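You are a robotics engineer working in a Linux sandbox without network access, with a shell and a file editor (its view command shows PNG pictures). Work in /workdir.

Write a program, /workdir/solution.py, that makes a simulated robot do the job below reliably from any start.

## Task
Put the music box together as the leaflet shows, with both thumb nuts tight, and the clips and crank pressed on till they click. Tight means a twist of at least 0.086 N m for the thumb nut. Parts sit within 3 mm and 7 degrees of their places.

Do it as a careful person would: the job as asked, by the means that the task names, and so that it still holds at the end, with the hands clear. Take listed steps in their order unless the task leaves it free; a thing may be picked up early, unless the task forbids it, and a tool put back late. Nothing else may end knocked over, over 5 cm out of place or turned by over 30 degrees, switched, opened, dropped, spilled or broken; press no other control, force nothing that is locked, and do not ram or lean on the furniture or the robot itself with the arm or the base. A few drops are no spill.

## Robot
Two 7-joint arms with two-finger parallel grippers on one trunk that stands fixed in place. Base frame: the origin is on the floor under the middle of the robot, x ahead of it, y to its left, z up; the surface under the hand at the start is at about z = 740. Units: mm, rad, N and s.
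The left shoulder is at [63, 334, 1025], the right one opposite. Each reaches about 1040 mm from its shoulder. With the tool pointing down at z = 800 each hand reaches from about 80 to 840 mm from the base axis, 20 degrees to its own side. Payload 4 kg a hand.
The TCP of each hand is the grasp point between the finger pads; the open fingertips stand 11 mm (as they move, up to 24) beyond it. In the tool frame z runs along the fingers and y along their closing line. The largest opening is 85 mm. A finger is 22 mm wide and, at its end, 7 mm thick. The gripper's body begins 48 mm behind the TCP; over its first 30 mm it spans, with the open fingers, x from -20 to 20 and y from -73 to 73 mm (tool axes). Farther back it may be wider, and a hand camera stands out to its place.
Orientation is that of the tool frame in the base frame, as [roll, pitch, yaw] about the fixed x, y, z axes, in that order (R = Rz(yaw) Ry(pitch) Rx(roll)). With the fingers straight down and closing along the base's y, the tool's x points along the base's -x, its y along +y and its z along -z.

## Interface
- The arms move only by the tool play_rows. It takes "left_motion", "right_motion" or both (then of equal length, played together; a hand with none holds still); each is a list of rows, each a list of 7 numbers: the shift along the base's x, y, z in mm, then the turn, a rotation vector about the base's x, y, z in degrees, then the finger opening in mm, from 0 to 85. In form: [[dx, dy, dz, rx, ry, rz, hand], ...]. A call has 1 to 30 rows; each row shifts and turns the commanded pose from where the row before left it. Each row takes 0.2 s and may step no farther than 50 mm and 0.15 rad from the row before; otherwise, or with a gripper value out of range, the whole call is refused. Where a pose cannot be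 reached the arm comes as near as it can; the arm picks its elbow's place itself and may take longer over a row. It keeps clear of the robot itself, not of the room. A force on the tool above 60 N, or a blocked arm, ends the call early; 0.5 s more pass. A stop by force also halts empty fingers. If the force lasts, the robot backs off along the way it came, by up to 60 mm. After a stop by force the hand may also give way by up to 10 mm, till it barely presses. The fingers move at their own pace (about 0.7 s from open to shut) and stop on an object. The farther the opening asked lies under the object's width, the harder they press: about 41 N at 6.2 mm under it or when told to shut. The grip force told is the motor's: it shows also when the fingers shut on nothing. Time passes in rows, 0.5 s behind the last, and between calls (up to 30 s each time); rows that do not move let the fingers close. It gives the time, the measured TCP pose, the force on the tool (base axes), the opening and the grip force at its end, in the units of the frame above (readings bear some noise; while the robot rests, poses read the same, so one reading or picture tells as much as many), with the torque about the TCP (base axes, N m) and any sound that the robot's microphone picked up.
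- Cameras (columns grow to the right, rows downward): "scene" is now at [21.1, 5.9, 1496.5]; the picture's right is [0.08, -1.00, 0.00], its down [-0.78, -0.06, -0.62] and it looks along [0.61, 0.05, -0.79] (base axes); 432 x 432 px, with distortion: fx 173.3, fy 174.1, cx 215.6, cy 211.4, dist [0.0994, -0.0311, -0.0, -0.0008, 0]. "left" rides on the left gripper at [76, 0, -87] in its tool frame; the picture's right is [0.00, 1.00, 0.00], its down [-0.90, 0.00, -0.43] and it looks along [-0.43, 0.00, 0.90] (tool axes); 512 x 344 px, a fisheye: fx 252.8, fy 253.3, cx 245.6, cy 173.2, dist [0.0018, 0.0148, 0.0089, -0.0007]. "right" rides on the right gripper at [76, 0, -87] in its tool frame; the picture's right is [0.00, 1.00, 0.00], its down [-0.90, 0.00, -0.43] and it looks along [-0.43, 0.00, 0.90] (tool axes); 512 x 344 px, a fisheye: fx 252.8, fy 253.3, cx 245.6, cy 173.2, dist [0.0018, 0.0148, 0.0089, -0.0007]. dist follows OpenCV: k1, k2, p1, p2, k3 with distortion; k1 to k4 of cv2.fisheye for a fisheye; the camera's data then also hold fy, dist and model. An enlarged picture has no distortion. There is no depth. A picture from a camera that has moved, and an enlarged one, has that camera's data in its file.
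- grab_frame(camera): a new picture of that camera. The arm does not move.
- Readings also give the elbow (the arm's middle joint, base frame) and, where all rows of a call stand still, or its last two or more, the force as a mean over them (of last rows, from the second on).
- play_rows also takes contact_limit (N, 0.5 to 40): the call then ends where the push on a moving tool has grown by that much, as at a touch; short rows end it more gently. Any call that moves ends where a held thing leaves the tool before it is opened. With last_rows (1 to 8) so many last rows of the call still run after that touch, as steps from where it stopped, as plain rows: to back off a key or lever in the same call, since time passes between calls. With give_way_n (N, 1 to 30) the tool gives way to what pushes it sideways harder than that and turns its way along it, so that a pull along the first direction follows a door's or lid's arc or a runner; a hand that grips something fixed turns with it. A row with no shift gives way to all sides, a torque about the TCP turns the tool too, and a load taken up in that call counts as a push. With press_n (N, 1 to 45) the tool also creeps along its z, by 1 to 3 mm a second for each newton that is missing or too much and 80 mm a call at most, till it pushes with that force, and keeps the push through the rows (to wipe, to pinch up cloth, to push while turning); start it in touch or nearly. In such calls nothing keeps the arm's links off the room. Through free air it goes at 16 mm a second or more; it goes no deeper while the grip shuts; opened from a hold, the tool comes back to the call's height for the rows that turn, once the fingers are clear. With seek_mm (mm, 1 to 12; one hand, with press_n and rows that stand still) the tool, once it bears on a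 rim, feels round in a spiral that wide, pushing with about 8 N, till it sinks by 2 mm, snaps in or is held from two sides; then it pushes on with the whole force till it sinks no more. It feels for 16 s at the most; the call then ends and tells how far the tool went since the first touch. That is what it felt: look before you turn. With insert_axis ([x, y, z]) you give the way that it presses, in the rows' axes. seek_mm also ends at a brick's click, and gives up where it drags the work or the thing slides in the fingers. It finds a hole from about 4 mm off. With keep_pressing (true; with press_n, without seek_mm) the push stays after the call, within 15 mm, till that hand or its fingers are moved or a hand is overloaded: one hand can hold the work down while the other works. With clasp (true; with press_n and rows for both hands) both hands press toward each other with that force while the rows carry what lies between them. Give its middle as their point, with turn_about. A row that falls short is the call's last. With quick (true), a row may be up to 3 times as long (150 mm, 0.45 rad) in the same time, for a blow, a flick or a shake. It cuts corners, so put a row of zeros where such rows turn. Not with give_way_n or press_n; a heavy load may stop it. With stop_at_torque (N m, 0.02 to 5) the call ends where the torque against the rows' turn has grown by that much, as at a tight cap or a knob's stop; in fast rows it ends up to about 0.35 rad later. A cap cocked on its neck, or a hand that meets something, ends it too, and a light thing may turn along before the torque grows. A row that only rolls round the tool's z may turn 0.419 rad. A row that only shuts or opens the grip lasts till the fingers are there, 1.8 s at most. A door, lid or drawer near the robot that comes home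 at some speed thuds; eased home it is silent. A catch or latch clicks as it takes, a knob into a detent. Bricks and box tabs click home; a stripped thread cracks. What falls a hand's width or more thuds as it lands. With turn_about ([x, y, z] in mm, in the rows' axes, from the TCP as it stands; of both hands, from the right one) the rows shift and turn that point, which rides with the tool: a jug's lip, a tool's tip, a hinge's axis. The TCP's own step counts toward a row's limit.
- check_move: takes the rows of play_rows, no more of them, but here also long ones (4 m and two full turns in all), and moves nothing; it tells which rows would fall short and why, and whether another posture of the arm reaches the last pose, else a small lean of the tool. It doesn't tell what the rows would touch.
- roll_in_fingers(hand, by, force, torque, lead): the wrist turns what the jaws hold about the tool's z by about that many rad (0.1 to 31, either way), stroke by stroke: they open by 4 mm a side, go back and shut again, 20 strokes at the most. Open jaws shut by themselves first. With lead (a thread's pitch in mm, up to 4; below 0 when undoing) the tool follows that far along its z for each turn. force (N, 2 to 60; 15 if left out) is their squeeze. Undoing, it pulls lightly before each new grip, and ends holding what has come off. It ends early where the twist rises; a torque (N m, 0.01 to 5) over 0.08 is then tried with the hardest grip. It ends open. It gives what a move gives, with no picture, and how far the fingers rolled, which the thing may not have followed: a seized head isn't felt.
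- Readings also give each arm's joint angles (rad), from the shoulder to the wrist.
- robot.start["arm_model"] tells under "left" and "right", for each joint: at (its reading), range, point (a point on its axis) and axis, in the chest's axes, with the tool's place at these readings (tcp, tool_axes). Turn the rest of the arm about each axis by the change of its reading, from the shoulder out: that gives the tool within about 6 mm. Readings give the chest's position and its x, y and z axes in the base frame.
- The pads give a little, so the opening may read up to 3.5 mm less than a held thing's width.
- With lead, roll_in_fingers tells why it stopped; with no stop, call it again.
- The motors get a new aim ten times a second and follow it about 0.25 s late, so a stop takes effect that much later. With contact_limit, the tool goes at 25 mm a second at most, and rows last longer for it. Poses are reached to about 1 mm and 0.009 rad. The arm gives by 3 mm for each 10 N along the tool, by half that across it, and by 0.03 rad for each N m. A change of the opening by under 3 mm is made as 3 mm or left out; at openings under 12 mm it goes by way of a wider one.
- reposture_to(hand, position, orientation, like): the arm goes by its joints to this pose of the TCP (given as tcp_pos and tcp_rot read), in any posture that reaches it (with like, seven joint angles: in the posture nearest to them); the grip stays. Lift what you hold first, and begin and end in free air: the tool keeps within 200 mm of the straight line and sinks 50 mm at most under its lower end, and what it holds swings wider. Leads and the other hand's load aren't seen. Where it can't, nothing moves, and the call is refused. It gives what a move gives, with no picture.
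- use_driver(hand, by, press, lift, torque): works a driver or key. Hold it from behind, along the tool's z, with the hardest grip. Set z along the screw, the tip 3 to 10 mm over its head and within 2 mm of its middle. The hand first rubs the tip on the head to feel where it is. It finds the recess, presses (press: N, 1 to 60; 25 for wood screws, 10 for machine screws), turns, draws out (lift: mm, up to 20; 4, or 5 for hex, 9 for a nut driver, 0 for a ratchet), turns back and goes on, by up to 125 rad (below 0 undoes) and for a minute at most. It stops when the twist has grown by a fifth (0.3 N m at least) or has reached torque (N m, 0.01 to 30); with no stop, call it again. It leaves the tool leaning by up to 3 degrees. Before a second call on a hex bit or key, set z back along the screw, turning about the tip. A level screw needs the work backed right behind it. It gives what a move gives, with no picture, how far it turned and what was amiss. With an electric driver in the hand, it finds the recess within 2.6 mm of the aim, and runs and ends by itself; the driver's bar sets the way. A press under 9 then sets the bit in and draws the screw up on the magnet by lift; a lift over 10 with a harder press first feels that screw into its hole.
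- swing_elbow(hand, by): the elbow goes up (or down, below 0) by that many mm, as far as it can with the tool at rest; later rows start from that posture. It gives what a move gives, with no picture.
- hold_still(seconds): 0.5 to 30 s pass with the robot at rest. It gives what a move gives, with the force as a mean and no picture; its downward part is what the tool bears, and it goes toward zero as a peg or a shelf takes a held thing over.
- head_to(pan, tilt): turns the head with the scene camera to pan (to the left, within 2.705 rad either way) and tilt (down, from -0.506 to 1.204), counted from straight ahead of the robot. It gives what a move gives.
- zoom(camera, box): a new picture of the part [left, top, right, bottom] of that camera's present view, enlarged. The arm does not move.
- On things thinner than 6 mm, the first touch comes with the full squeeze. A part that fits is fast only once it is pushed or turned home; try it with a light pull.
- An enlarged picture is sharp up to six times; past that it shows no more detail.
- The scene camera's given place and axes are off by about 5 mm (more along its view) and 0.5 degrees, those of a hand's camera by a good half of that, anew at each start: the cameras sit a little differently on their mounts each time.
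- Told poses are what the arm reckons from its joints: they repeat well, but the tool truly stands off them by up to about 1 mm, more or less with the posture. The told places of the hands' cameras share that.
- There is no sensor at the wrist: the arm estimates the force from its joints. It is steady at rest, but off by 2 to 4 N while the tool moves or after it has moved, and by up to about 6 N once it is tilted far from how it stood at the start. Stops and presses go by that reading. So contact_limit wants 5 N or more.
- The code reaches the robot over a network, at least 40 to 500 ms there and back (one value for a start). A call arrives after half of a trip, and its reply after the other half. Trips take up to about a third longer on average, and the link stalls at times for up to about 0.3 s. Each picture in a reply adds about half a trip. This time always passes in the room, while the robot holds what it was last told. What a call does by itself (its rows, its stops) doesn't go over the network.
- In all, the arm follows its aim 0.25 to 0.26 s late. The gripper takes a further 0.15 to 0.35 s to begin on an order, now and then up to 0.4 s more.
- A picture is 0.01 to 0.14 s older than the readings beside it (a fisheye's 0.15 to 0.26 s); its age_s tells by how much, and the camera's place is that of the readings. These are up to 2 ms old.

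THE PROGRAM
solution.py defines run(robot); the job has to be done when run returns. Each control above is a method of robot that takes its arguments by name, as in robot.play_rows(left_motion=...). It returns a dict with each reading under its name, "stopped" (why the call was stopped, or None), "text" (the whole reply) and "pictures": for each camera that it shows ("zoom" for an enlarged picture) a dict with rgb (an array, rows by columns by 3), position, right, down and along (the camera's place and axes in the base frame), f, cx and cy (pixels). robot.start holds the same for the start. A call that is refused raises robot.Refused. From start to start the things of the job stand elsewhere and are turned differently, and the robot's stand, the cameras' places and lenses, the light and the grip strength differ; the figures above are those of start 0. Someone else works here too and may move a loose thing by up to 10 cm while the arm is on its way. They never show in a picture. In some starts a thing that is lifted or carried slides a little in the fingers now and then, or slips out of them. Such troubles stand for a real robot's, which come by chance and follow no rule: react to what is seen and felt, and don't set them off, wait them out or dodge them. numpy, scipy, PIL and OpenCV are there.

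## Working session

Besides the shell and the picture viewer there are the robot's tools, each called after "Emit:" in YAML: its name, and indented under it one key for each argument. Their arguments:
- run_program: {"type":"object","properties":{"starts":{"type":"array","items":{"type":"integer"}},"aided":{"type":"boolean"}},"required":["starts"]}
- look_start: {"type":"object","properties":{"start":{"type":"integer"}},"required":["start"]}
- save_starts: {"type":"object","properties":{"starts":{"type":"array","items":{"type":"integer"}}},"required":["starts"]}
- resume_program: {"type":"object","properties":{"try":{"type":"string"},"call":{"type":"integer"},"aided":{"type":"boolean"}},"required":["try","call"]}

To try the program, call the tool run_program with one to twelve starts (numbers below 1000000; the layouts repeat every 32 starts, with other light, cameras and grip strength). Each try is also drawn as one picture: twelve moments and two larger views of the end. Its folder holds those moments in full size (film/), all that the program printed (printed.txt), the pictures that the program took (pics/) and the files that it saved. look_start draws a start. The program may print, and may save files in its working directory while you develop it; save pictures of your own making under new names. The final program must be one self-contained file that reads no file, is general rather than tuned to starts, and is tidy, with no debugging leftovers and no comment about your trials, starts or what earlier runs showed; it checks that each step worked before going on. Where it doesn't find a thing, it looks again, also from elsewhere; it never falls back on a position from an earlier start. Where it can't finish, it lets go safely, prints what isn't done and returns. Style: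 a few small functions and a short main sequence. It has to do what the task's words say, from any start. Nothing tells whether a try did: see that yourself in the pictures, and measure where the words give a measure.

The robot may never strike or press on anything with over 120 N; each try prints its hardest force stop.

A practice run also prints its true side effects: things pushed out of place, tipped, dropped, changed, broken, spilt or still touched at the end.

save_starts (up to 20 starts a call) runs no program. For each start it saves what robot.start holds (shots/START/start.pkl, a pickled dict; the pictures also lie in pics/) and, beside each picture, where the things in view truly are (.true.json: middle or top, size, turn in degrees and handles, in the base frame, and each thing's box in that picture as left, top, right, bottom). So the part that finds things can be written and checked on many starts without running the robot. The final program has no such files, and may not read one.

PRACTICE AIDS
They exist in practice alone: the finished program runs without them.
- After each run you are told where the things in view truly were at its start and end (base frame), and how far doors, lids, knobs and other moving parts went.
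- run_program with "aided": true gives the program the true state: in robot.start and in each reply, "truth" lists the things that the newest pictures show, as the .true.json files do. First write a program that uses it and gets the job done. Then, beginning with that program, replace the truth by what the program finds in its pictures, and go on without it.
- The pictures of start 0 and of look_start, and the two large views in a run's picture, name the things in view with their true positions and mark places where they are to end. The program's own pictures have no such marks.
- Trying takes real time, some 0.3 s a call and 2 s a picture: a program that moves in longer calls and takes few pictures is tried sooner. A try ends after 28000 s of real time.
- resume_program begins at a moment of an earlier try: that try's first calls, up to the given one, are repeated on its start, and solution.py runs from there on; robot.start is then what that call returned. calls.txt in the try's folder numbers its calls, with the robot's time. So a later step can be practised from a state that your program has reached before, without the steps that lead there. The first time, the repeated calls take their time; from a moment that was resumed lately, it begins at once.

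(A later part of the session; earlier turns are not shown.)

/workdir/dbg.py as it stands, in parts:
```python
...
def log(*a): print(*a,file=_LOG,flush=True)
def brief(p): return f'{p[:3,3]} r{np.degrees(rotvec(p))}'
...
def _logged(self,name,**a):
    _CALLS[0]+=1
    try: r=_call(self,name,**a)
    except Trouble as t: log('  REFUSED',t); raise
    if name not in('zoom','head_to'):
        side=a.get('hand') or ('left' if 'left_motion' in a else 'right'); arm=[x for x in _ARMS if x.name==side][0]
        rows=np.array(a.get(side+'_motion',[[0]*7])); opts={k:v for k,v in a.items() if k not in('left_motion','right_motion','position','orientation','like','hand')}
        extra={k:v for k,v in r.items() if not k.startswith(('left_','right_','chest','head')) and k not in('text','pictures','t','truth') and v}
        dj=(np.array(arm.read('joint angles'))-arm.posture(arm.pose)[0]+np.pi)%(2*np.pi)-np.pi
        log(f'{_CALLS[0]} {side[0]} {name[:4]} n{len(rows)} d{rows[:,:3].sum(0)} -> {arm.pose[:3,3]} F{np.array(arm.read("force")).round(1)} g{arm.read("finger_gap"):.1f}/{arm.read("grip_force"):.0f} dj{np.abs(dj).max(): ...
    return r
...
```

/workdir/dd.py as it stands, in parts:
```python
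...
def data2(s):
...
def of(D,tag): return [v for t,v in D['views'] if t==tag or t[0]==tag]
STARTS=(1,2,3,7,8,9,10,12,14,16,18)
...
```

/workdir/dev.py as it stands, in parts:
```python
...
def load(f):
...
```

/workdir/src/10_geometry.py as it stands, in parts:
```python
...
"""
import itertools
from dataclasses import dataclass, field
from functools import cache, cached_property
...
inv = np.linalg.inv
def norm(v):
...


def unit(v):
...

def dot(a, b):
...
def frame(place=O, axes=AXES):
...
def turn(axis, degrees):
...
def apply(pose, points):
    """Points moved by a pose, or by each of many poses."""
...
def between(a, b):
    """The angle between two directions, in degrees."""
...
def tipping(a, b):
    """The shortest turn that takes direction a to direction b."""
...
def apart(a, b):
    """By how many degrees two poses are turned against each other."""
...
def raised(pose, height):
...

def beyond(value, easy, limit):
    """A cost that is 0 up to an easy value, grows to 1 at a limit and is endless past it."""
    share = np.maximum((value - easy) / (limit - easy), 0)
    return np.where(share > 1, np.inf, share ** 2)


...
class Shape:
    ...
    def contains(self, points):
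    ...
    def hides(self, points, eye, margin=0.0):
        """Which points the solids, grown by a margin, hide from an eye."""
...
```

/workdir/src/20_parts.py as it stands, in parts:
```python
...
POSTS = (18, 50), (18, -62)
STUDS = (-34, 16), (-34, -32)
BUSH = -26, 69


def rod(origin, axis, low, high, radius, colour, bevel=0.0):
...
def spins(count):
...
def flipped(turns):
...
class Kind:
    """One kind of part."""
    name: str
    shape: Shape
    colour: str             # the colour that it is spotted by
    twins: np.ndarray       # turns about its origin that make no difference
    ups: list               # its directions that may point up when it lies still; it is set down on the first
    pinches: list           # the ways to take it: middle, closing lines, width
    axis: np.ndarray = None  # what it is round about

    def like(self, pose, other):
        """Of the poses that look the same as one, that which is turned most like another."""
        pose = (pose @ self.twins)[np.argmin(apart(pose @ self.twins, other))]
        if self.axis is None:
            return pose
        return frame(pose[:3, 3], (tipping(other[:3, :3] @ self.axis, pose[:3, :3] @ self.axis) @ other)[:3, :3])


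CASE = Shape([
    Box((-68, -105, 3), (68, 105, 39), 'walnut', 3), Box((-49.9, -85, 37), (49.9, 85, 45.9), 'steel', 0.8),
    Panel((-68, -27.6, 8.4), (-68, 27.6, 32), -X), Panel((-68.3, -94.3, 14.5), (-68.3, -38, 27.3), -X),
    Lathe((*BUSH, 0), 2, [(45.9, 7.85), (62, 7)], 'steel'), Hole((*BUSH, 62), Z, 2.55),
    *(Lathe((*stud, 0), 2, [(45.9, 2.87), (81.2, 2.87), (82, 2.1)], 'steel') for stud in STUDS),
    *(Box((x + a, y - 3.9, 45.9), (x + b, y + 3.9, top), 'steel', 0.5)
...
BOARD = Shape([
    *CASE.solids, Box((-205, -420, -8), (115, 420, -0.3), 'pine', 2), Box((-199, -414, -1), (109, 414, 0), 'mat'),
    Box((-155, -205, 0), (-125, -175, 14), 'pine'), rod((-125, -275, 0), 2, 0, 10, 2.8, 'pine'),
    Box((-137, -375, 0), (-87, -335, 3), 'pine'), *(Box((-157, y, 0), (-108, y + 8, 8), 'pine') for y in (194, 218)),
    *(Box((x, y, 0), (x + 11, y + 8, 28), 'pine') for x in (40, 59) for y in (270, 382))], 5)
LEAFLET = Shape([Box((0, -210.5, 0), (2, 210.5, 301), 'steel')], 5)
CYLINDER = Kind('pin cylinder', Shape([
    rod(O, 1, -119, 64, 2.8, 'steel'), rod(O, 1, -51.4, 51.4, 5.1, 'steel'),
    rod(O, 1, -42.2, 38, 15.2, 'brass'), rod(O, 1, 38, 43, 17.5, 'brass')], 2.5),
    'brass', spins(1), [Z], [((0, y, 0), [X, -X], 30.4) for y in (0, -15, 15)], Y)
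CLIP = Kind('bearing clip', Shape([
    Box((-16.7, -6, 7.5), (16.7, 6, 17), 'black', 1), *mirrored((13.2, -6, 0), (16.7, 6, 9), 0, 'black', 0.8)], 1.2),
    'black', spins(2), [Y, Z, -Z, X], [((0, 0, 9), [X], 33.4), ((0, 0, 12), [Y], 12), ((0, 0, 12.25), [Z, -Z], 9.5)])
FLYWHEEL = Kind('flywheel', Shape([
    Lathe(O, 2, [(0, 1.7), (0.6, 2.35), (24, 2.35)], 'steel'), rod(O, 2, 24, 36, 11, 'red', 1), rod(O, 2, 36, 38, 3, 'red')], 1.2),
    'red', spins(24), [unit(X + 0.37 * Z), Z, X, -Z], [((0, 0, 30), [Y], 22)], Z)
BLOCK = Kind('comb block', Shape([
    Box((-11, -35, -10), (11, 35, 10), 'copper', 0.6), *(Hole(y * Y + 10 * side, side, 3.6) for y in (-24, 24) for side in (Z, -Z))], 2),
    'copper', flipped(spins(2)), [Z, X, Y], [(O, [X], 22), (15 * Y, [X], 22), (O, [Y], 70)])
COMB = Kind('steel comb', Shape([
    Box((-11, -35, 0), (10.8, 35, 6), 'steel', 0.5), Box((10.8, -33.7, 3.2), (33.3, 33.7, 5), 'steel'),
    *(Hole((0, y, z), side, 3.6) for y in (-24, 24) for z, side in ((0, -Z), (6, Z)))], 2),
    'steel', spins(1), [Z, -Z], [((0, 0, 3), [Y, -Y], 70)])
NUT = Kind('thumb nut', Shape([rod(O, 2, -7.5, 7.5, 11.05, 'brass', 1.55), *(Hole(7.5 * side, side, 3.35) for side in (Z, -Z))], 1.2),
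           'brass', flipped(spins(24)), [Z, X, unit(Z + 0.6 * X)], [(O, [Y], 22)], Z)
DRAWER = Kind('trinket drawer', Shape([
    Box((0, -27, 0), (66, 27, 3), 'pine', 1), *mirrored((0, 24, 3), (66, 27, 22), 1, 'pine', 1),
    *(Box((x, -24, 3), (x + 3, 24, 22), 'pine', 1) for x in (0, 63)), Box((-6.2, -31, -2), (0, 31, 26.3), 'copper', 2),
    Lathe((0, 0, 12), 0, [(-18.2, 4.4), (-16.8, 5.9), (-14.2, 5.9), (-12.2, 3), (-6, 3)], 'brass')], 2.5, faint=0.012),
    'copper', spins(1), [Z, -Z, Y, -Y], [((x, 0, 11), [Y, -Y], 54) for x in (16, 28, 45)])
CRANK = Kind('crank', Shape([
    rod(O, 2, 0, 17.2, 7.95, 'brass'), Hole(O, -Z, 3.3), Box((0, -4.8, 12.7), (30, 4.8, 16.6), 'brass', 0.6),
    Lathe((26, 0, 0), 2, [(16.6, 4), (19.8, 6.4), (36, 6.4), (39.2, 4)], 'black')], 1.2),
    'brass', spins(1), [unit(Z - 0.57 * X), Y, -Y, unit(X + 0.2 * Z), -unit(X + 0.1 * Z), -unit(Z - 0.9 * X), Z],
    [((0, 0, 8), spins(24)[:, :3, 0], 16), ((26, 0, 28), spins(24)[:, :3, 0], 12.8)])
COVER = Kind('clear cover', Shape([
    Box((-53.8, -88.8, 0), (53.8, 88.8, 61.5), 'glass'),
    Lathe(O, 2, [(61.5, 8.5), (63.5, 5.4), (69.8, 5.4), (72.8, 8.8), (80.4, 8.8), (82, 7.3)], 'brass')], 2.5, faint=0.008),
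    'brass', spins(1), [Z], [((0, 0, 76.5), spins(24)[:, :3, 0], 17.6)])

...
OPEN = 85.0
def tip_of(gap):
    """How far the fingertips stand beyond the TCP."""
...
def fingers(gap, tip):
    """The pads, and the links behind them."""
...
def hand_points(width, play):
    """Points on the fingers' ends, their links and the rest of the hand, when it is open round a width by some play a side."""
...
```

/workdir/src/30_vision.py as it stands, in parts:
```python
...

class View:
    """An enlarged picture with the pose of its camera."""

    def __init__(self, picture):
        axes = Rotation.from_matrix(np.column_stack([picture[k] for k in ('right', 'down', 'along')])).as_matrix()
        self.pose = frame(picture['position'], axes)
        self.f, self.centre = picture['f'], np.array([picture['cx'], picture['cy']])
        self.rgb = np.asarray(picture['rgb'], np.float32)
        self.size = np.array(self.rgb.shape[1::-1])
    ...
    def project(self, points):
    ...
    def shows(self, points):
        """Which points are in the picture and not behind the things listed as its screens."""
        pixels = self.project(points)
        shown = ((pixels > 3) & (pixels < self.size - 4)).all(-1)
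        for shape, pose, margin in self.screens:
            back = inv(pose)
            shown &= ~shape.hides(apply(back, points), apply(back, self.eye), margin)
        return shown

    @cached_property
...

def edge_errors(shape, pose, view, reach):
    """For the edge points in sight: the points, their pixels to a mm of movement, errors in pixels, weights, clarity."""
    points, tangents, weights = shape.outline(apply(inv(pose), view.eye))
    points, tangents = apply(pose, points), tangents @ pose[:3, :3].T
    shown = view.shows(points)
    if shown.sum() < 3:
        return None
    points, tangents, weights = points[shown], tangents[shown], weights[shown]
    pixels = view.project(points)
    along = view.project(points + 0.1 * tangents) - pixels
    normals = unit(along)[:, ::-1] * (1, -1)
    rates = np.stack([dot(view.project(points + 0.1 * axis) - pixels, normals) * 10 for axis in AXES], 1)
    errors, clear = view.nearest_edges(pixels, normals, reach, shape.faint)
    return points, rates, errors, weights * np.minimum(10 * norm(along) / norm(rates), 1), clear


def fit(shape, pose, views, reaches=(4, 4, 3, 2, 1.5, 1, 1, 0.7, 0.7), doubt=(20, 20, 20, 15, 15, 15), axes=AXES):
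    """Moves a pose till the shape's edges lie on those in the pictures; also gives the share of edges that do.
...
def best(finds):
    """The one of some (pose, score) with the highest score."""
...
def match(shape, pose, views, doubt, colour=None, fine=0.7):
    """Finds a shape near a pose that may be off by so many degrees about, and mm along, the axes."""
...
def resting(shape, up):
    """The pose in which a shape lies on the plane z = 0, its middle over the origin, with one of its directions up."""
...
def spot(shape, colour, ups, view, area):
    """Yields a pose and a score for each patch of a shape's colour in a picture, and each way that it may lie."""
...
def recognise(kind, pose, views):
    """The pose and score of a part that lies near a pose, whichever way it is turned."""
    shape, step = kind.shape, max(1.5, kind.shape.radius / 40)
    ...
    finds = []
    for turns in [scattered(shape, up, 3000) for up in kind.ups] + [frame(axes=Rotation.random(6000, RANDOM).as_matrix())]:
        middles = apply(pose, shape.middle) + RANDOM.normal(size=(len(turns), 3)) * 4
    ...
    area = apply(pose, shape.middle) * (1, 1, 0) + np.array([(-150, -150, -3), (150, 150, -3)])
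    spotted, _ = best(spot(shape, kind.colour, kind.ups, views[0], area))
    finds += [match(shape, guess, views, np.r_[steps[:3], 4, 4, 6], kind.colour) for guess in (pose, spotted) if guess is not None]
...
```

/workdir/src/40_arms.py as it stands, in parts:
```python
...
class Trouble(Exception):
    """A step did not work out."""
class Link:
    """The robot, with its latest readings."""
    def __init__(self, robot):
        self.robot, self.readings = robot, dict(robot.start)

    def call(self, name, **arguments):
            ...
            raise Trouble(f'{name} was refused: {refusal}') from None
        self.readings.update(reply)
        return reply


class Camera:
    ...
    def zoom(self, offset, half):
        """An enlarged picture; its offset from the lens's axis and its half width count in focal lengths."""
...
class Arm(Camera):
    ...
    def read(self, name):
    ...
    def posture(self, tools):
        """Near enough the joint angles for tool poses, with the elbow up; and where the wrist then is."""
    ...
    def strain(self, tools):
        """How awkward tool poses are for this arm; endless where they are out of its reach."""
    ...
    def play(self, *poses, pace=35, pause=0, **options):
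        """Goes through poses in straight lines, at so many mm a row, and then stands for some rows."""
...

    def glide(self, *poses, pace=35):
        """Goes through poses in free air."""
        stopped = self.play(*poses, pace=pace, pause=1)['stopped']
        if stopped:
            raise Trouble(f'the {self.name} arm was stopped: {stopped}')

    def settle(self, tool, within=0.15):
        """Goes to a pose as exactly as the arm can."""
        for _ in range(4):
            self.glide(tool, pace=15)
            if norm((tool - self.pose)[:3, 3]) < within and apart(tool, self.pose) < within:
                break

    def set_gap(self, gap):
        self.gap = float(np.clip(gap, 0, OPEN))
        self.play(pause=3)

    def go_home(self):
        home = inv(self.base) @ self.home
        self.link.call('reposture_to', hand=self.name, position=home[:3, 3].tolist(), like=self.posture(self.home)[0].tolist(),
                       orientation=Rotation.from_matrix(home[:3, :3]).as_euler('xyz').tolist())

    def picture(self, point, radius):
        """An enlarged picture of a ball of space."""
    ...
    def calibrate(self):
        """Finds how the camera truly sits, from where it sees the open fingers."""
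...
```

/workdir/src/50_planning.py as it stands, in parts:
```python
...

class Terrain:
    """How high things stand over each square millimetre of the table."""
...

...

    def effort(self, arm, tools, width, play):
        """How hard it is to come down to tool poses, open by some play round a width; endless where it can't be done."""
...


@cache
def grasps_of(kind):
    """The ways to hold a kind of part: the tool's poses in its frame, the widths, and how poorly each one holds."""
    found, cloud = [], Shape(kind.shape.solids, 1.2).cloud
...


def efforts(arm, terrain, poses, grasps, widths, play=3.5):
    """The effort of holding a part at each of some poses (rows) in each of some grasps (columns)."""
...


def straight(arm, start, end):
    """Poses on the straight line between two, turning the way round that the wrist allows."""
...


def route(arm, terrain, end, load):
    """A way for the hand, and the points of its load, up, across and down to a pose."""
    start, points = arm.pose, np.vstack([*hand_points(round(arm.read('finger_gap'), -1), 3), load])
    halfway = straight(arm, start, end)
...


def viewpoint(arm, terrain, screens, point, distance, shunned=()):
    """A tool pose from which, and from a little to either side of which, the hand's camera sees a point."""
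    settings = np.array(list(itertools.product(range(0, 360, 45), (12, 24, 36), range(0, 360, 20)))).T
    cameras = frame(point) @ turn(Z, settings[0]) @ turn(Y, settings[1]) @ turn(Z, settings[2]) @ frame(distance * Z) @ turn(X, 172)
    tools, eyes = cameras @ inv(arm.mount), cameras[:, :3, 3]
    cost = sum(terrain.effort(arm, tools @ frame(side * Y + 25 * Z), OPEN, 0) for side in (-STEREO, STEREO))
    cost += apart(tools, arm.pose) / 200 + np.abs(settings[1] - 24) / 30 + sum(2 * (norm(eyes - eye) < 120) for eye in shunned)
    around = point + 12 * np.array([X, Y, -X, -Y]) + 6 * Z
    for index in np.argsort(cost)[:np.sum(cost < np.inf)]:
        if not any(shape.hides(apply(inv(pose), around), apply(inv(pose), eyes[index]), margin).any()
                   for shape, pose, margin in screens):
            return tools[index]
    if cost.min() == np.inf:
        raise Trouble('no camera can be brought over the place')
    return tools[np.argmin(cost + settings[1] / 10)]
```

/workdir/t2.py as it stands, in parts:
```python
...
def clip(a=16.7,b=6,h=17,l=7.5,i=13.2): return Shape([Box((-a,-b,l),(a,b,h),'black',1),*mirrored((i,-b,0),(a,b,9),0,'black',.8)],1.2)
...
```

View /workdir/v/a.png

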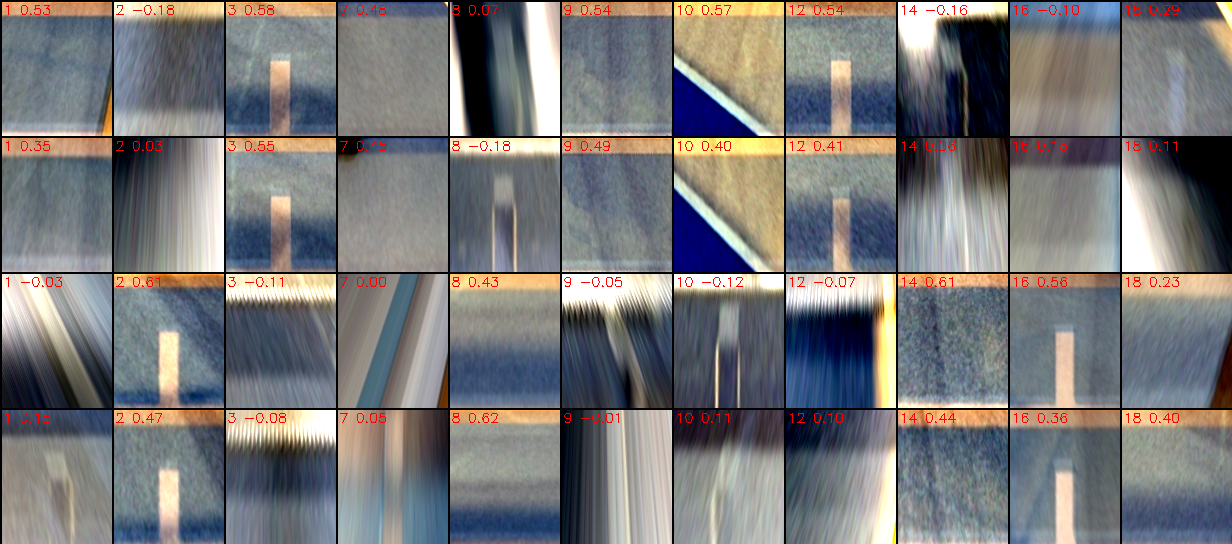

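```bash
cd /workdir && cat > m_cov2.py <<'EOF'
from dd import *
P=pickle.load(open('data/cov.pkl','rb'))
def streak(pose,view,x0=18):
    grid=np.stack(np.meshgrid(x0+np.array([-10,-9,-8,-1.5,0,1.5,8,9,10]),-87.5,np.arange(6,30)),-1).reshape(3,-1,3)
    rgb=cv2.remap(view.rgb,view.project(apply(pose,grid)).astype(np.float32),None,cv2.INTER_LINEAR)
    left,middle,right=np.log((rgb[...,0]+8)/(rgb[...,2]+8))
    return abs(np.median([np.median(middle-left),np.median(middle-right),0]))
for s in STARTS:
    D=data2(s); vs=of(D,'clear cover'); out=[]
    for sp in spins(2):
        for v in vs:
            p=P[s]@sp; ang=unit(apply(inv(p),v.eye)-(18,-87.5,20))[1]
            out.append(f'{ang:5.2f}: {streak(p,v):.3f} ({max(streak(p,v,x) for x in range(-36,0,3)):.3f})' if ang>.2 else ' '*20)
    print(f'{s:2}',' | '.join(out))
EOF
python3 m_cov2.py
```

```text
 1  0.53: 0.000 (0.002) |  0.35: 0.000 (0.004) |                      |                     
 2                      |                      |  0.61: 0.080 (0.004) |  0.47: 0.055 (0.004)
 3  0.58: 0.086 (0.002) |  0.55: 0.081 (0.002) |                      |                     
 7  0.48: 0.001 (0.004) |  0.45: 0.002 (0.004) |                      |                     
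 8                      |                      |  0.43: 0.000 (0.003) |  0.62: 0.001 (0.003)
 9  0.54: 0.001 (0.002) |  0.49: 0.000 (0.004) |                      |                     
10  0.57: 0.000 (0.006) |  0.40: 0.000 (0.004) |                      |                     
12  0.54: 0.074 (0.003) |  0.41: 0.075 (0.004) |                      |                     
14                      |                      |  0.61: 0.001 (0.006) |  0.44: 0.003 (0.007)
16                      |                      |  0.56: 0.057 (0.000) |  0.36: 0.035 (0.003)
18  0.29: 0.032 (0.005) |                      |  0.23: 0.000 (0.001) |  0.40: 0.000 (0.003)
```

```bash
cd /workdir && nproc && cat > m_t.py <<'EOF'
from dv import *
import time
print([len(p) for p in hand_points(22,3.5)])
for k in KIT:
    t=time.time(); g,w,p=grasps_of(k); print(k.name,len(g),len(k.twins),len(g)*len(k.twins),round(time.time()-t,1), np.percentile(p,[10,50,90]).round(2))
EOF
python3 m_t.py
```

```text
2
[136, 114, 606]
pin cylinder 3822 1 3822 0.1 [0.14 0.68 1.22]
steel comb 1664 1 1664 0.0 [0.09 0.42 0.91]
comb block 2489 4 9956 0.0 [0.17 0.65 1.28]
trinket drawer 3296 1 3296 0.1 [0.15 0.57 1.19]
clear cover 6974 1 6974 0.4 [0.   0.18 0.66]
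flywheel 840 24 20160 0.0 [0.   0.19 0.69]
crank 12048 1 12048 0.3 [0.09 0.37 0.86]
thumb nut 840 48 40320 0.0 [0.01 0.22 0.72]
bearing clip 1662 2 3324 0.0 [0.11 0.51 1.1 ]
```

```bash
cd /workdir && python3 - <<'EOF'
import re
def sub(path,old,new,count=1):
    s=open(path).read(); assert old in s,(path,old); open(path,'w').write(s.replace(old,new,count))
sub('src/10_geometry.py','import dataclass, field','import dataclass')
p='src/20_parts.py'
sub(p,"""    ups: list               # its directions that may point up when it lies still; it is set down on the first
""","""    rests: list             # its directions that may point up when it is set down
    ups: list               # others that may when it is found
""")
sub(p,"'brass', spins(1), [Z], [((0, y, 0), [X, -X], 30.4) for y in (0, -15, 15)], Y)","'brass', turn(Y, np.arange(0, 360, 30)), [Z], [], [((0, y, 0), [X], 30.4) for y in (0, -15, 15)], Y)")
sub(p,"spins(2), [Y, Z, -Z, X],","spins(2), [Y, Z], [-Z, X],")
sub(p,"[unit(X + 0.37 * Z), Z, X, -Z]","[unit(X + 0.37 * Z)], [Z, X, -Z]")
sub(p,"flipped(spins(2)), [Z, X, Y],","flipped(spins(2)), [Z], [X, Y],")
sub(p,"spins(1), [Z, -Z], [((0, 0, 3)","spins(1), [Z, X], [-Z], [((0, 0, 3)")
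sub(p,"[Z, X, unit(Z + 0.6 * X)]","[Z], [X, unit(Z + 0.6 * X)]")
sub(p,"[Z, -Z, Y, -Y], [((x, 0, 11), [Y, -Y], 54) for x in (16, 28, 45)]","[Z, -X], [-Z, Y, -Y], [((x, 0, 11), [Y, -Y], 54) for x in (16, 28, 45)]")
sub(p,"[unit(Z - 0.57 * X), Y, -Y,","[unit(Z - 0.57 * X)], [Y, -Y,")
sub(p,"'brass', spins(1), [Z], [((0, 0, 76.5)","'brass', spins(1), [Z], [], [((0, 0, 76.5)")
p='src/30_vision.py'
sub(p,"for up in kind.ups] +","for up in kind.rests + kind.ups] +")
sub(p,"kind.colour, kind.ups, views[0]","kind.colour, kind.rests + kind.ups, views[0]")
s=open(p).read().rstrip('\n')+'''


def slot_right(cover, views):
    """The cover's pose, turned half round if need be: the end wall that shows best has a streak if the slot is in it."""
    pose, view = max(itertools.product(cover @ spins(2), views), key=lambda end: unit(apply(inv(end[0]), end[1].eye) - SLOT)[1])
    strips = SLOT + np.stack(np.meshgrid((-10, -9, -8, -1.5, 0, 1.5, 8, 9, 10), 0, range(-12, 12)), -1).reshape(3, -1, 3)
    rgb = cv2.remap(view.rgb + 8, view.project(apply(pose, strips)).astype(np.float32), None, cv2.INTER_LINEAR)
    before, middle, behind = np.log(rgb[..., 0] / rgb[..., 2])
    streak = np.median([np.median(middle - before), np.median(middle - behind), 0])
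    return pose if abs(streak) > 0.015 else pose @ turn(Z, 180)


'''
open(p,'w').write(s)
sub('src/20_parts.py',"BUSH = -26, 69\n","BUSH = -26, 69\nSLOT = 18, -87.5, 18\n")

p='src/40_arms.py'
sub(p,"self.robot, self.readings = robot, dict(robot.start)","self.robot, self.readings, self.clicked = robot, dict(robot.start), False")
sub(p,"        self.readings.update(reply)\n","        self.readings.update(reply)\n        self.clicked |= any(sound in str(reply.get('heard')) for sound in ('snap', 'click'))\n")
s=open(p).read()
a=s.index("    def glide("); b=s.index("    def set_gap(")
s=s[:a]+'''    def glide(self, *poses, pace=35):
        """Goes through poses in free air."""
        stopped = self.play(*poses, pace=pace, pause=1)['stopped']
        if stopped or norm((poses[-1] - self.pose)[:3, 3]) > 5:
            raise Trouble(f'the {self.name} arm fell short: {stopped or "out of reach"}')

    def feel(self, tool, limit=7):
        """Goes slowly toward a pose till something is in the way; tells by how much it falls short."""
        for _ in range(4):
            before = self.pose
            if not self.play(tool, pace=2.5, pause=1, contact_limit=limit)['stopped'] or norm((before - self.pose)[:3, 3]) < 1.2:
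                break
        return norm((tool - self.pose)[:3, 3])

    def press(self, direction, force, **options):
        return self.play(pause=10, press_n=force, insert_axis=(direction @ self.base[:3, :3]).tolist(), **options)

    def raise_elbow(self):
        sag = self.shoulder[2] + self.lengths[0] * np.cos(self.posture(self.pose)[0][1]) - self.read('elbow')[2]
        if sag > 30:
            self.link.call('swing_elbow', hand=self.name, by=sag)

'''+s[b:]
open(p,'w').write(s)

p='src/50_planning.py'
s=open(p).read()
a=s.index("    def effort("); b=s.index("@cache\ndef grasps_of")
s=s[:a]+'''    def crowding(self, tools, width, play):
        """How near the hand, open by some play round a width, comes to things on its way down to poses; endless if it hits."""
        cost = np.zeros(len(tools))
        for points, margin, least in zip(hand_points(width, play), (1, 4, 12), (0.8, 2, 8)):
            left = cost < np.inf
            cost[left] += 0.5 * beyond(self.room(tools[left], points, margin), 3 * least, least)
            cost[left] += 0.3 * (self.room(tools[left], points, 2 * margin + 2) < 0)
        return cost

    def effort(self, arm, tools, width, play=PLAY):
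        """How hard it is for an arm to come down to tool poses; endless where it can't."""
        cost = beyond(between(-tools[..., :3, 2], Z), 0, 68) + beyond(np.abs(tools[..., 2, 1]), 0, 0.6)
        for height in (0, 50):
            cost[cost < np.inf] += arm.strain(raised(tools[cost < np.inf], height)) / 2
        cost[cost < np.inf] += self.crowding(tools[cost < np.inf], width, play)
        return cost


'''+s[b:]
a=s.index("def efforts("); b=s.index("def straight(")
s=s[:a]+'''def efforts(arms, terrain, kind, pose, chosen):
    """The effort of holding a part at a pose: for each of its twins, each arm and each of the chosen grasps."""
    grasps, widths, _ = grasps_of(kind)
    cost = np.full((len(kind.twins), len(arms), len(grasps)), np.inf)
    for (i, arm), width in itertools.product(enumerate(arms), set(widths)):
        these = chosen & (widths == width)
        cost[:, i, these] = terrain.effort(arm, (pose @ kind.twins)[:, None] @ grasps[these], width)
    return cost


def rests_for(kind, terrain):
    """Poses in which a part can be set down, on the freest places along the mat."""
    room = np.minimum(cv2.distanceTransform(np.uint8(np.abs(terrain.tops[0]) < 1), cv2.DIST_L2, 5), kind.shape.radius + 50)
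    cells = np.argwhere(room > 0.8 * kind.shape.radius + 8)
    places, room = cells + terrain.CORNER, room[tuple(cells.T)]
    places = {tuple(places[np.argmax(room - norm(places - (-120, y)) / 3)]) for y in range(-300, 301, 100)}
    poses = []
    for up in kind.rests:
        upright = kind.axis is not None and abs(dot(kind.axis, up)) > 0.99
        poses += [frame((*place, 0)) @ spin @ resting(kind.shape, up) for place in places for spin in spins(1 if upright else 8)]
    return np.array(poses)


def plan(arms, terrain, kind, start, goal, unfit):
    """Arm, grasp, width and end pose of a part's next move, and whether that end is its goal.

    Where no grasp serves both ends well, the part first goes to a rest, to be taken anew by either hand.
    """
    grasps, widths, poorness = grasps_of(kind)
    ends, values = [goal], [unfit(grasps)]
    taking, giving = (efforts(arms, terrain, kind, pose, True) for pose in (start, goal))
    onward = giving.min(0)[None] + unfit(grasps)
    if (taking + poorness + onward).min() > 2 * DETOUR:
        useful = np.minimum(taking.min(0), onward[0]).min(0) < np.inf
        ends += list(rests_for(kind, terrain))
        at_rests = np.array([efforts(arms, terrain, kind, rest, useful).min(0) for rest in ends[1:]])
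        for _ in range(2):
            from_rests = (at_rests + poorness + onward.min(0)).min((1, 2), keepdims=True)
            onward = np.concatenate([onward[:1], at_rests + DETOUR + from_rests])
    cost = taking + poorness + onward.min(0)
    if cost.min() == np.inf:
        raise Trouble(f'no hand can get at the {kind.name} as it lies')
    twin, side, index = np.unravel_index(np.argmin(cost), cost.shape)
    arm, grasp, end = arms[side], kind.twins[twin] @ grasps[index], np.argmin(onward[:, side, index])
    poses = ends[end] @ kind.twins
    return arm, grasp, widths[index], poses[np.argmin(terrain.effort(arm, poses @ grasp, widths[index]))], end == 0


'''.replace("    ends, values = [goal], [unfit(grasps)]\n","    ends = [goal]\n")+s[b:]
s=s.replace("class Terrain:","PLAY = 3.5      # room between each open finger and the part\nDETOUR = 1.5    # the cost of setting a part down on its way\n\n\nclass Terrain:")
a=s.index("def viewpoint(")
s=s[:a]+'''def viewpoint(arm, terrain, screens, point, distance, shunned=()):
    """A tool pose from which, and from a little to either side of which, the hand's camera sees a point."""
    bearing, slant = np.array(list(itertools.product(range(0, 360, 45), (12, 24, 36)))).T
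    cameras = frame(point) @ turn(Z, bearing) @ turn(Y, slant) @ frame(distance * Z)
    tools, eyes = cameras[:, None] @ spins(18) @ turn(X, 172) @ inv(arm.mount), cameras[:, :3, 3]
    around = point + 12 * np.array([X, Y, -X, -Y]) + 6 * Z
    poorness = 3 * np.array([screened(screens, around, eye).mean() for eye in eyes]) + np.abs(slant - 24) / 30
    poorness += sum(2 * (norm(eyes - eye) < 120) for eye in shunned)
    cost = sum(terrain.effort(arm, tools @ frame(side * Y + 25 * Z), OPEN, 0) for side in (-STEREO, STEREO))
    cost += apart(tools, arm.pose) / 200 + poorness[:, None]
    if cost.min() == np.inf:
        raise Trouble('no camera can be brought over the place')
    return tools[np.unravel_index(np.argmin(cost), cost.shape)]


'''
open(p,'w').write(s)
p='src/30_vision.py'
sub(p,'''        shown = ((pixels > 3) & (pixels < self.size - 4)).all(-1)
        for shape, pose, margin in self.screens:
            back = inv(pose)
            shown &= ~shape.hides(apply(back, points), apply(back, self.eye), margin)
        return shown
''','''        return ((pixels > 3) & (pixels < self.size - 4)).all(-1) & ~screened(self.screens, points, self.eye)
''')
sub(p,"class View:",'''def screened(screens, points, eye):
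    """Which points are hidden from an eye by any of some (shape, pose, margin)."""
    hidden = np.zeros(len(points), bool)
    for shape, pose, margin in screens:
        hidden |= shape.hides(apply(inv(pose), points), apply(inv(pose), eye), margin)
    return hidden


class View:''')
EOF
cat > src/60_bench.py <<'EOF'
# ---------------------------------------------------------------- what is known of the table

STEREO = 42
TABLE = np.array([(-290, -600, -2), (260, 600, -2)])
CASE_TOP = np.array([(-75, -110, 46), (90, 110, 46)])
KIT = {CYLINDER: 1, COMB: 1, BLOCK: 1, DRAWER: 1, COVER: 1, FLYWHEEL: 1, CRANK: 1, NUT: 2, CLIP: 2}


@dataclass(eq=False)
class Part:
    kind: Kind
    pose: np.ndarray
    measured: bool = False
    fitted: bool = False

    @property
    def middle(self):
        return apply(self.pose, self.kind.shape.middle)


class Bench:
    def __init__(self, robot):
        self.link = Link(robot)
        self.head, self.arms = Camera(self.link, 'scene'), [Arm(self.link, name) for name in ('left', 'right')]
        self.fixtures, self.parts, self.mistakes, self.last_seen = [(BOARD, frame())], [], [], {}
        self.busy, self.hold = list(self.arms), None

    def things(self, but=None):
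        return self.fixtures + [(part.kind.shape, part.pose) for part in self.parts if part is not but]

    def screens(self, margin, but=None):
        return [(shape.opaque, pose, margin) for shape, pose in self.things(but)]

    def nearest_arm(self, point):
        return min(self.arms, key=lambda arm: norm(apply(arm.base, arm.shoulder) - point) - 60 * (arm in self.busy))

    def clear(self, but=None):
        """Sends the arms, or all but one, aside."""
        for arm in self.busy:
            if arm is not but:
                if arm.pose[2, 3] < 150:
                    arm.glide(*route(arm, Terrain(self.things()), arm.home))
                arm.go_home()
        self.busy = [but] if but else []

    def travel(self, arm, tool):
        """Takes a hand, with what it holds, over everything to a pose."""
        self.clear(arm)
        arm.raise_elbow()
        part, load = (self.hold.part, [self.hold.load()]) if self.hold else (None, [])
        arm.glide(*route(arm, Terrain(self.things(part)), tool, load))

    def head_pictures(self):
        self.clear()
        sights = apply(inv(self.head.base @ self.head_pose), np.array([(-35, y, 10) for y in (420, 140, -140, -420)]))
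        return [self.head.zoom(sight[:2] / sight[2], 0) for sight in sights]

    def hand_pictures(self, point, radius, but=None, arm=None, shunned=(), sides=(-STEREO, STEREO)):
        """Pictures of a ball of space, from a little apart."""
        arm, views = arm or self.nearest_arm(point), []
        distance = np.clip(1.5 * radius + 130, 235, 380)
        tool = viewpoint(arm, Terrain(self.things()), self.screens(2, but), point, distance, shunned)
        for side in sides:
            self.travel(arm, tool @ frame(side * Y))
            arm.set_gap(OPEN)
            views.append(arm.picture(point, radius))
        return views

    def find_board(self):
        """Finds the board with the case, and the leaflet behind it, with the head."""
        self.clear()
        for pan, tilt in ((0, 0.85), (0.4, 0.8), (-0.4, 0.8)):
            self.link.call('head_to', pan=pan, tilt=tilt)
            view = self.head.zoom(np.zeros(2), 0.72)
            self.head_pose = inv(self.head.base) @ view.pose
            case, score = best(spot(CASE, 'walnut', [Z], view, np.array([(300, -700, 0), (1100, 700, 0)])))
            if score > 0.5:
                kit, score = best(match(BOARD, levelled(case) @ spin, [view], (0.3, 0.3, 2, 8, 8, 8), 'mat', 2) for spin in spins(2))
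            if score > 0.55:
                self.head.base, view.pose = inv(kit) @ self.head.base, inv(kit) @ view.pose
                for arm in self.arms:
                    arm.base = inv(levelled(kit)) @ arm.base
                leaflet, score = best(spot(LEAFLET, 'steel', [turn(Y, -30)[:3, 2]], view, np.array([(120, -700, -2), (1200, 700, 0)])))
                self.fixtures += [(LEAFLET, leaflet)] if score > 0.4 else []
                return
        raise Trouble('the case is nowhere to be seen')

    def align(self, arm):
        """Finds how an arm's camera sits, and where the kit is for that arm."""
        self.travel(arm, viewpoint(arm, Terrain(self.things()), [], np.array([-40, 230 * arm.outward, 0]), 300))
        arm.calibrate()
        kit, score = match(CASE, frame(), self.hand_pictures(45 * Z, 135, arm=arm), (0.01, 0.01, 1, 7, 7, 2), 'walnut')
        if score < 0.55:
            raise Trouble(f'the {arm.name} camera does not find the case')
        arm.base = inv(raised(levelled(kit), kit[2, 3])) @ arm.base

    def sight_case(self, views):
        """Where the case is in some pictures: the little by which the arm that took them stands off its told pose."""
        kit, score = match(CASE, frame(), behind(views, self.screens(2)[1:]), (0.3, 0.3, 0.4, 1.5, 1.5, 1.5), fine=0.5)
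        return kit if score > 0.5 else frame()

    def missing(self, kind):
        return KIT[kind] - sum(part.kind is kind for part in self.parts)

    def sort_out(self, views, least, areas=(TABLE,)):
        """Takes note of the missing parts that pictures seem to show, the large ones first."""
        for kind in filter(self.missing, KIT):
            finds = [find for view, area in itertools.product(behind(views, self.screens(3)), areas)
                     for find in spot(kind.shape, kind.colour, kind.rests + kind.ups, view, area)]
            for pose, score in sorted(finds, key=lambda find: -find[1]):
                part = Part(kind, pose)
                known = any(norm(other.middle - part.middle) < 18 for other in self.parts + self.mistakes if other.kind is kind)
                if score > least and self.missing(kind) and not known:
                    self.parts.append(part)

    def inspect(self, part):
        """Measures a part's pose from close by, or strikes it off if it isn't there."""
        kind = part.kind
        views = behind(self.hand_pictures(part.middle, kind.shape.radius + 14, part), self.screens(-2, part))
        pose, score = recognise(kind, part.pose, views)
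        if score < 0.55:
            self.parts.remove(part)
            self.mistakes.append(part)
        else:
            part.pose, part.measured = slot_right(pose, views) if kind is COVER else kind.like(pose, frame()), True

    def lose(self, part):
        self.parts.remove(part)
        self.last_seen[part.kind], self.mistakes = part.middle * (1, 1, 0), []

    def searches(self, kind):
        """Yields pictures, ever more thorough ones, with the least score that counts in them and where to look."""
        if kind in self.last_seen:
            yield self.hand_pictures(self.last_seen[kind], 160), 0.55, (TABLE, CASE_TOP)
        yield self.head_pictures(), 0.45, (TABLE,)
        for y, x in itertools.product((0, 220, 440, -220, -440), (-150, 90)):
            yield self.hand_pictures(np.array([x, y, 0]), 180, sides=[0]), 0.5, (TABLE, CASE_TOP)

    def locate(self, kind):
        """Looks till all parts of a kind are found and measured, or there's nowhere left to look."""
        searches, pictures = self.searches(kind), None
        while True:
            unsure = [part for part in self.parts if part.kind is kind and not part.measured]
            for part in unsure:
                self.inspect(part)
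            if not self.missing(kind):
                return
            pictures = pictures if pictures and unsure else next(searches, None)
            if not pictures:
                return
            self.sort_out(*pictures)


EOF
cat > src/70_skills.py <<'EOF'
# ---------------------------------------------------------------- taking and carrying

HOVER = 45


@dataclass(eq=False)
class Hold:
    """A part in a hand."""
    arm: Arm
    part: Part
    grasp: np.ndarray   # the tool's pose in the part's frame
    width: float

    def load(self):
        cloud = self.part.kind.shape.cloud
        return apply(inv(self.grasp), cloud[::len(cloud) // 400 + 1])

    def holds(self):
        """Whether the part is still between the fingers; notes where that puts it."""
        self.part.pose = self.arm.pose @ inv(self.grasp)
        return self.arm.read('finger_gap') > 2.5

    def look(self):
        """Measures how the part sits in the fingers."""
        kind = self.part.kind
        if not self.holds():
            raise Trouble(f'the {kind.name} is not in the fingers')
        expected, views = self.part.pose, [self.arm.picture(self.part.middle, kind.shape.radius + 4)]
        pose, score = fit(kind.shape, expected, views, (1.5, 1.5, 1, 0.7, 0.5, 0.4, 0.4), (3, 3, 3, 1, 1, 1))
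        slid, slid_score = match(kind.shape, expected, views, (8, 8, 8, 3, 3, 3), fine=0.4)
        if slid_score > score + 0.03:
            pose, score = slid, slid_score
        if score < 0.45:
            raise Trouble(f'the {kind.name} sits badly in the fingers')
        self.grasp = inv(kind.like(pose, expected)) @ views[0].tool


def take(bench, arm, part, grasp, width):
    """Comes down on a part, looks once more, shuts the fingers on it and lifts it."""
    kind, terrain = part.kind, Terrain(bench.things(part))
    bench.travel(arm, raised(part.pose @ grasp, HOVER))
    arm.set_gap(OPEN)
    views = behind([arm.picture(part.middle, kind.shape.radius + 8)], bench.screens(-2, part))
    pose, score = match(kind.shape, part.pose, views, (2, 2, 2, 2, 2, 0.8), fine=0.5)
    if score < 0.5:
        bench.lose(part)
        raise Trouble(f'the {kind.name} is no longer where it was')
    part.pose, part.measured = kind.like(pose, part.pose), False
    tool = part.pose @ grasp
    arm.set_gap(width + 2 * min((7, 5, PLAY), key=lambda play: terrain.crowding(raised(tool, [1]), width, play)[0] - play / 100))
    if arm.feel(tool) > 3:
        raise Trouble(f'the fingers do not get down round the {kind.name}')
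    arm.set_gap(0)
    if abs(arm.read('finger_gap') - width) > 4:
        arm.set_gap(width + 2 * PLAY)
        raise Trouble(f'the fingers missed the {kind.name}')
    bench.hold = Hold(arm, part, inv(part.pose) @ arm.pose, width)
    arm.feel(raised(tool, 30), 15)
    bench.hold.look()


def let_go(bench):
    """Opens the fingers and lifts them clear."""
    hold, bench.hold = bench.hold, None
    hold.holds()
    hold.arm.set_gap(max(hold.width + 2 * PLAY, hold.arm.read('finger_gap')))
    hold.arm.feel(raised(hold.arm.pose, 30), 15)


def set_down(bench, rest):
    hold = bench.hold
    bench.travel(hold.arm, raised(rest, 15) @ hold.grasp)
    hold.arm.feel(raised(rest, -2) @ hold.grasp)
    let_go(bench)


def recover(bench):
    """Gets the hands empty and off the work after a step has gone wrong."""
    hold = bench.hold
    for arm in bench.busy:
        arm.feel(raised(arm.pose, 25), 15)
    if hold and hold.holds():
        terrain, kind = Terrain(bench.things(hold.part)), hold.part.kind
        rests = rests_for(kind, terrain, [*kind.rests, hold.part.pose[2, :3]])[:, None] @ kind.twins
        cost = terrain.effort(hold.arm, raised(rests, 3) @ hold.grasp, hold.width)
        set_down(bench, rests[np.unravel_index(np.argmin(cost), cost.shape)])
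    elif hold:
        bench.hold = None
        bench.lose(hold.part)


# ---------------------------------------------------------------- fitting

@dataclass(eq=False)
class Seat:
    """Where a part belongs."""
    kind: Kind
    pose: np.ndarray
    inward: np.ndarray      # the way that the part goes in
    depth: float            # how far out it first meets its seat
    short: float = 0.0      # how far out the hand that brings it leaves off
    fasten: object = None   # what does the rest
    button: tuple = None    # the point of the part that is pushed on

    def out(self, distance):
        return frame(np.multiply.outer(distance, -self.inward))

    def unfit(self, grasps):
        """The cost of grasps for this seat: a nut has to lie on the tool's axis."""
        if self.fasten is not screw_down:
            return 0
        return beyond(norm(grasps[..., :2, 3]), 0, 2.2) + beyond(norm(grasps[..., :2, 2]), 0, 0.09)


def insert(bench, seat, end):
    """Lines the held part up with its seat by sight, and feels it in as far as a pose."""
    hold, arm, way, kit = bench.hold, bench.hold.arm, seat.depth - seat.short, frame()
    bench.travel(arm, seat.out(way + 12) @ end @ hold.grasp)
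    for _ in range(2):
        hold.look()
        kit = bench.sight_case([arm.picture(end[:3, 3], 110)])
        arm.glide(kit @ seat.out(way + 3) @ end @ hold.grasp, pace=8)
    if seat.unfit(hold.grasp) == np.inf:
        raise Trouble(f'the {seat.kind.name} has slid in the fingers')
    tool = kit @ end @ hold.grasp

    def left():
        return dot((tool - arm.pose)[:3, 3], seat.inward)

    for _ in range(3):
        arm.feel(seat.out(-left() - 1) @ arm.pose)
        if left() > 1.5:
            arm.press(seat.inward, 10, seek_mm=2.5)
        if left() < 1.5:
            return
    arm.feel(seat.out(way + 6 - left()) @ arm.pose, 15)
    raise Trouble(f'the {seat.kind.name} does not go in')


def push(bench, seat, arm, forces):
    """Pushes on a part with the shut fingers, harder and harder, till it clicks."""
    ways = []
    for lean in range(-75, 76, 15):
        along = turn(Y, -lean)[:3, 2]
        contact = np.array([6.35 * np.sign(along[0]), 0, tip_of(0) - 4.5]) + 4.5 * along
        ways += list(frame(apply(seat.pose, np.array(seat.button))) @ tipping(Z, seat.inward) @ spins(12) @ turn(Y, lean) @ frame(-contact))
    cost = Terrain(bench.things()).effort(arm, seat.out([seat.short + 8, seat.short + 4])[:, None] @ ways, 0, 0).sum(0)
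    tool = ways[np.argmin(cost)]
    arm.set_gap(0)
    bench.travel(arm, seat.out(seat.short + 8) @ tool)
    arm.feel(seat.out(-2) @ tool)
    for force in forces:
        if not bench.link.clicked:
            arm.press(seat.inward, force)
    arm.glide(seat.out(15) @ arm.pose, pace=5)


def press_on(bench, seat):
    """Presses a part on till it clicks: first in the fingers, as hard as they bear, then with their tips."""
    arm = bench.hold.arm
    for force in (15, 28):
        if not bench.link.clicked:
            arm.press(seat.inward, force)
    let_go(bench)
    if not bench.link.clicked:
        push(bench, seat, arm, (30, 45))
    if not bench.link.clicked:
        raise Trouble(f'the {seat.kind.name} does not click')


def slide_home(bench, seat):
    arm = bench.hold.arm
    let_go(bench)
    push(bench, seat, arm, [10])


def screw_down(bench, seat):
    """Turns a nut down its stud till it is tight."""
    arm, stopped = bench.hold.arm, None
    for _ in range(3):
        stopped = stopped or bench.link.call('roll_in_fingers', hand=arm.name, by=20, lead=1.25, torque=0.15)['stopped']
    let_go(bench)
    if 'torque' not in str(stopped):
        raise Trouble('the thumb nut does not come tight')


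def confirm(bench, seat, part):
    """Looks whether a part sits in its seat."""
    kind, part.pose = part.kind, seat.pose
    cloud = apply(seat.pose, kind.shape.cloud)
    views = bench.hand_pictures(cloud[~CASE.contains(cloud)].mean(0), max(kind.shape.radius + 14, 55), part)
    kit = bench.sight_case(views)
    pose, score = match(kind.shape, kit @ seat.pose, behind(views, bench.screens(-1, part)), (3, 3, 3, 2, 2, 2), fine=0.5)
    if score < 0.5:
        bench.lose(part)
        raise Trouble(f'the {kind.name} is not to be seen in its place')
    part.pose = kind.like(inv(kit) @ pose, seat.pose)
    if norm(part.middle - apply(seat.pose, kind.shape.middle)) > 2.5 or apart(part.pose, seat.pose) > 6:
        raise Trouble(f'the {kind.name} does not sit right')
    part.measured = part.fitted = True


def move(bench, seat):
    """Takes a part to its seat and fastens it, or else to a rest on the way; tells whether it is fitted."""
    kind = seat.kind
    bench.locate(kind)
    loose = [part for part in bench.parts if part.kind is kind and not part.fitted]
    if not loose:
        raise Trouble(f'the {kind.name} is nowhere to be seen')
    part = min(loose, key=lambda part: norm(part.middle - seat.pose[:3, 3]))
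    arm, grasp, width, end, last = plan(bench.arms, Terrain(bench.things(part)), kind, part.pose, seat.out(seat.short) @ seat.pose, seat.unfit)
    take(bench, arm, part, grasp, width)
    if not last:
        set_down(bench, end)
        return False
    bench.link.clicked = False
    insert(bench, seat, end)
    seat.fasten(bench, seat) if seat.fasten else let_go(bench)
    confirm(bench, seat, part)
    return True


SEATS = [
    Seat(CYLINDER, frame((18, -6, 70)), -Z, 10),
    *(Seat(CLIP, frame((*post, 68.5)), -Z, 7.5, 3, press_on, (0, 0, 17)) for post in POSTS),
    Seat(FLYWHEEL, frame((*BUSH, 46)), -Z, 16),
    Seat(BLOCK, frame((-34, -8, 56)), -Z, 36),
    Seat(COMB, frame((-34, -8, 66)), -Z, 16, 3),
    *(Seat(NUT, frame((*stud, 79.5)), -Z, 10, 7.5, screw_down) for stud in STUDS),
    Seat(DRAWER, frame((-68, 0, 8.8)), X, 66, 34, slide_home, (-18.2, 0, 12)),
    Seat(CRANK, frame((18, -113, 70), np.column_stack([-X, -Z, -Y])), Y, 12, 3, press_on, (0, 0, 17.2)),
    Seat(COVER, frame(39 * Z), -Z, 50)]


EOF
python3 - <<'EOF'
def sub(path,old,new,count=1):
    s=open(path).read(); assert old in s,(path,old); open(path,'w').write(s.replace(old,new,count))
sub('src/10_geometry.py','def beyond(','''def levelled(pose):
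    """The pose, stood upright on the plane z = 0."""
    return frame(pose[:3, 3] * (1, 1, 0), (tipping(pose[:3, 2], Z) @ pose)[:3, :3])


def beyond(''')
sub('src/10_geometry.py','import itertools\n','import copy\nimport itertools\n')
sub('src/30_vision.py','def edge_errors(','''def behind(views, screens):
    """The same views, with more things known to be in the way."""
    views = [copy.copy(view) for view in views]
    for view in views:
        view.screens = view.screens + screens
    return views


def edge_errors(''')
p='src/50_planning.py'
sub(p,"def rests_for(kind, terrain):","def rests_for(kind, terrain, ups):")
sub(p,"for up in kind.rests:","for up in ups:")
sub(p,"rests_for(kind, terrain))","rests_for(kind, terrain, kind.rests))")
sub(p,"def route(arm, terrain, end, load):","def route(arm, terrain, end, load=()):")
sub(p,"3), load])","3), *load])")
sub('src/40_arms.py','''        self.gap = float(np.clip(gap, 0, OPEN))
        self.play(pause=3)
''','''        self.gap = float(np.clip(gap, 0, OPEN))
        if abs(self.read('finger_gap') - self.gap) > 1:
            self.play(pause=3)
''')
s=open('dbg.py').read()
s=s.replace("not k.startswith(('left_','right_','chest','head'))","not k.startswith(('left','right','chest','head','stopped in'))").replace("extra={k:v for","extra={k:(v[:75] if isinstance(v,str) else v) for")
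s+='''_plan=plan
def plan(arms,terrain,kind,*a):
    t=_time.process_time(); r=_plan(arms,terrain,kind,*a)
    log(f'PLAN {kind.name} {r[0].name} w{r[2]} last={r[4]} grasp {brief(r[1])} tilts {between(-(a[0]@r[1])[:3,2],Z):.0f} {between(-(r[3]@r[1])[:3,2],Z):.0f} end {brief(r[3])} cpu {_time.process_time()-t:.0f}'); return r
'''
open('dbg.py','w').write(s)
EOF
cat > x2.py <<'EOF'
def run(robot):
    bench=Bench(robot)
    try:
        bench.find_board(); bench.sort_out(bench.head_pictures(),.53)
        for p in bench.parts: log(p.kind.name,p.middle)
        for arm in bench.arms[::-1]: bench.align(arm)
        for kind in KIT: bench.locate(kind)
        for seat in SEATS:
            log('=====',seat.kind.name)
            for i in range(3):
                try:
                    if move(bench,seat): break
                except Trouble as t:
                    log('TROUBLE',t); print(t); recover(bench)
                    if seat.kind in(FLYWHEEL,CRANK): break
        bench.clear()
    except Exception: log(traceback.format_exc()); print('crash')
    log('cpu',_time.process_time()-_T0)
EOF
python3 build.py dbg.py x2.py && python3 -c "import ast;ast.parse(open('solution.py').read())" && python3 -m pyflakes solution.py
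```

```text
1486 lines
python3.13: No module named pyflakes
```

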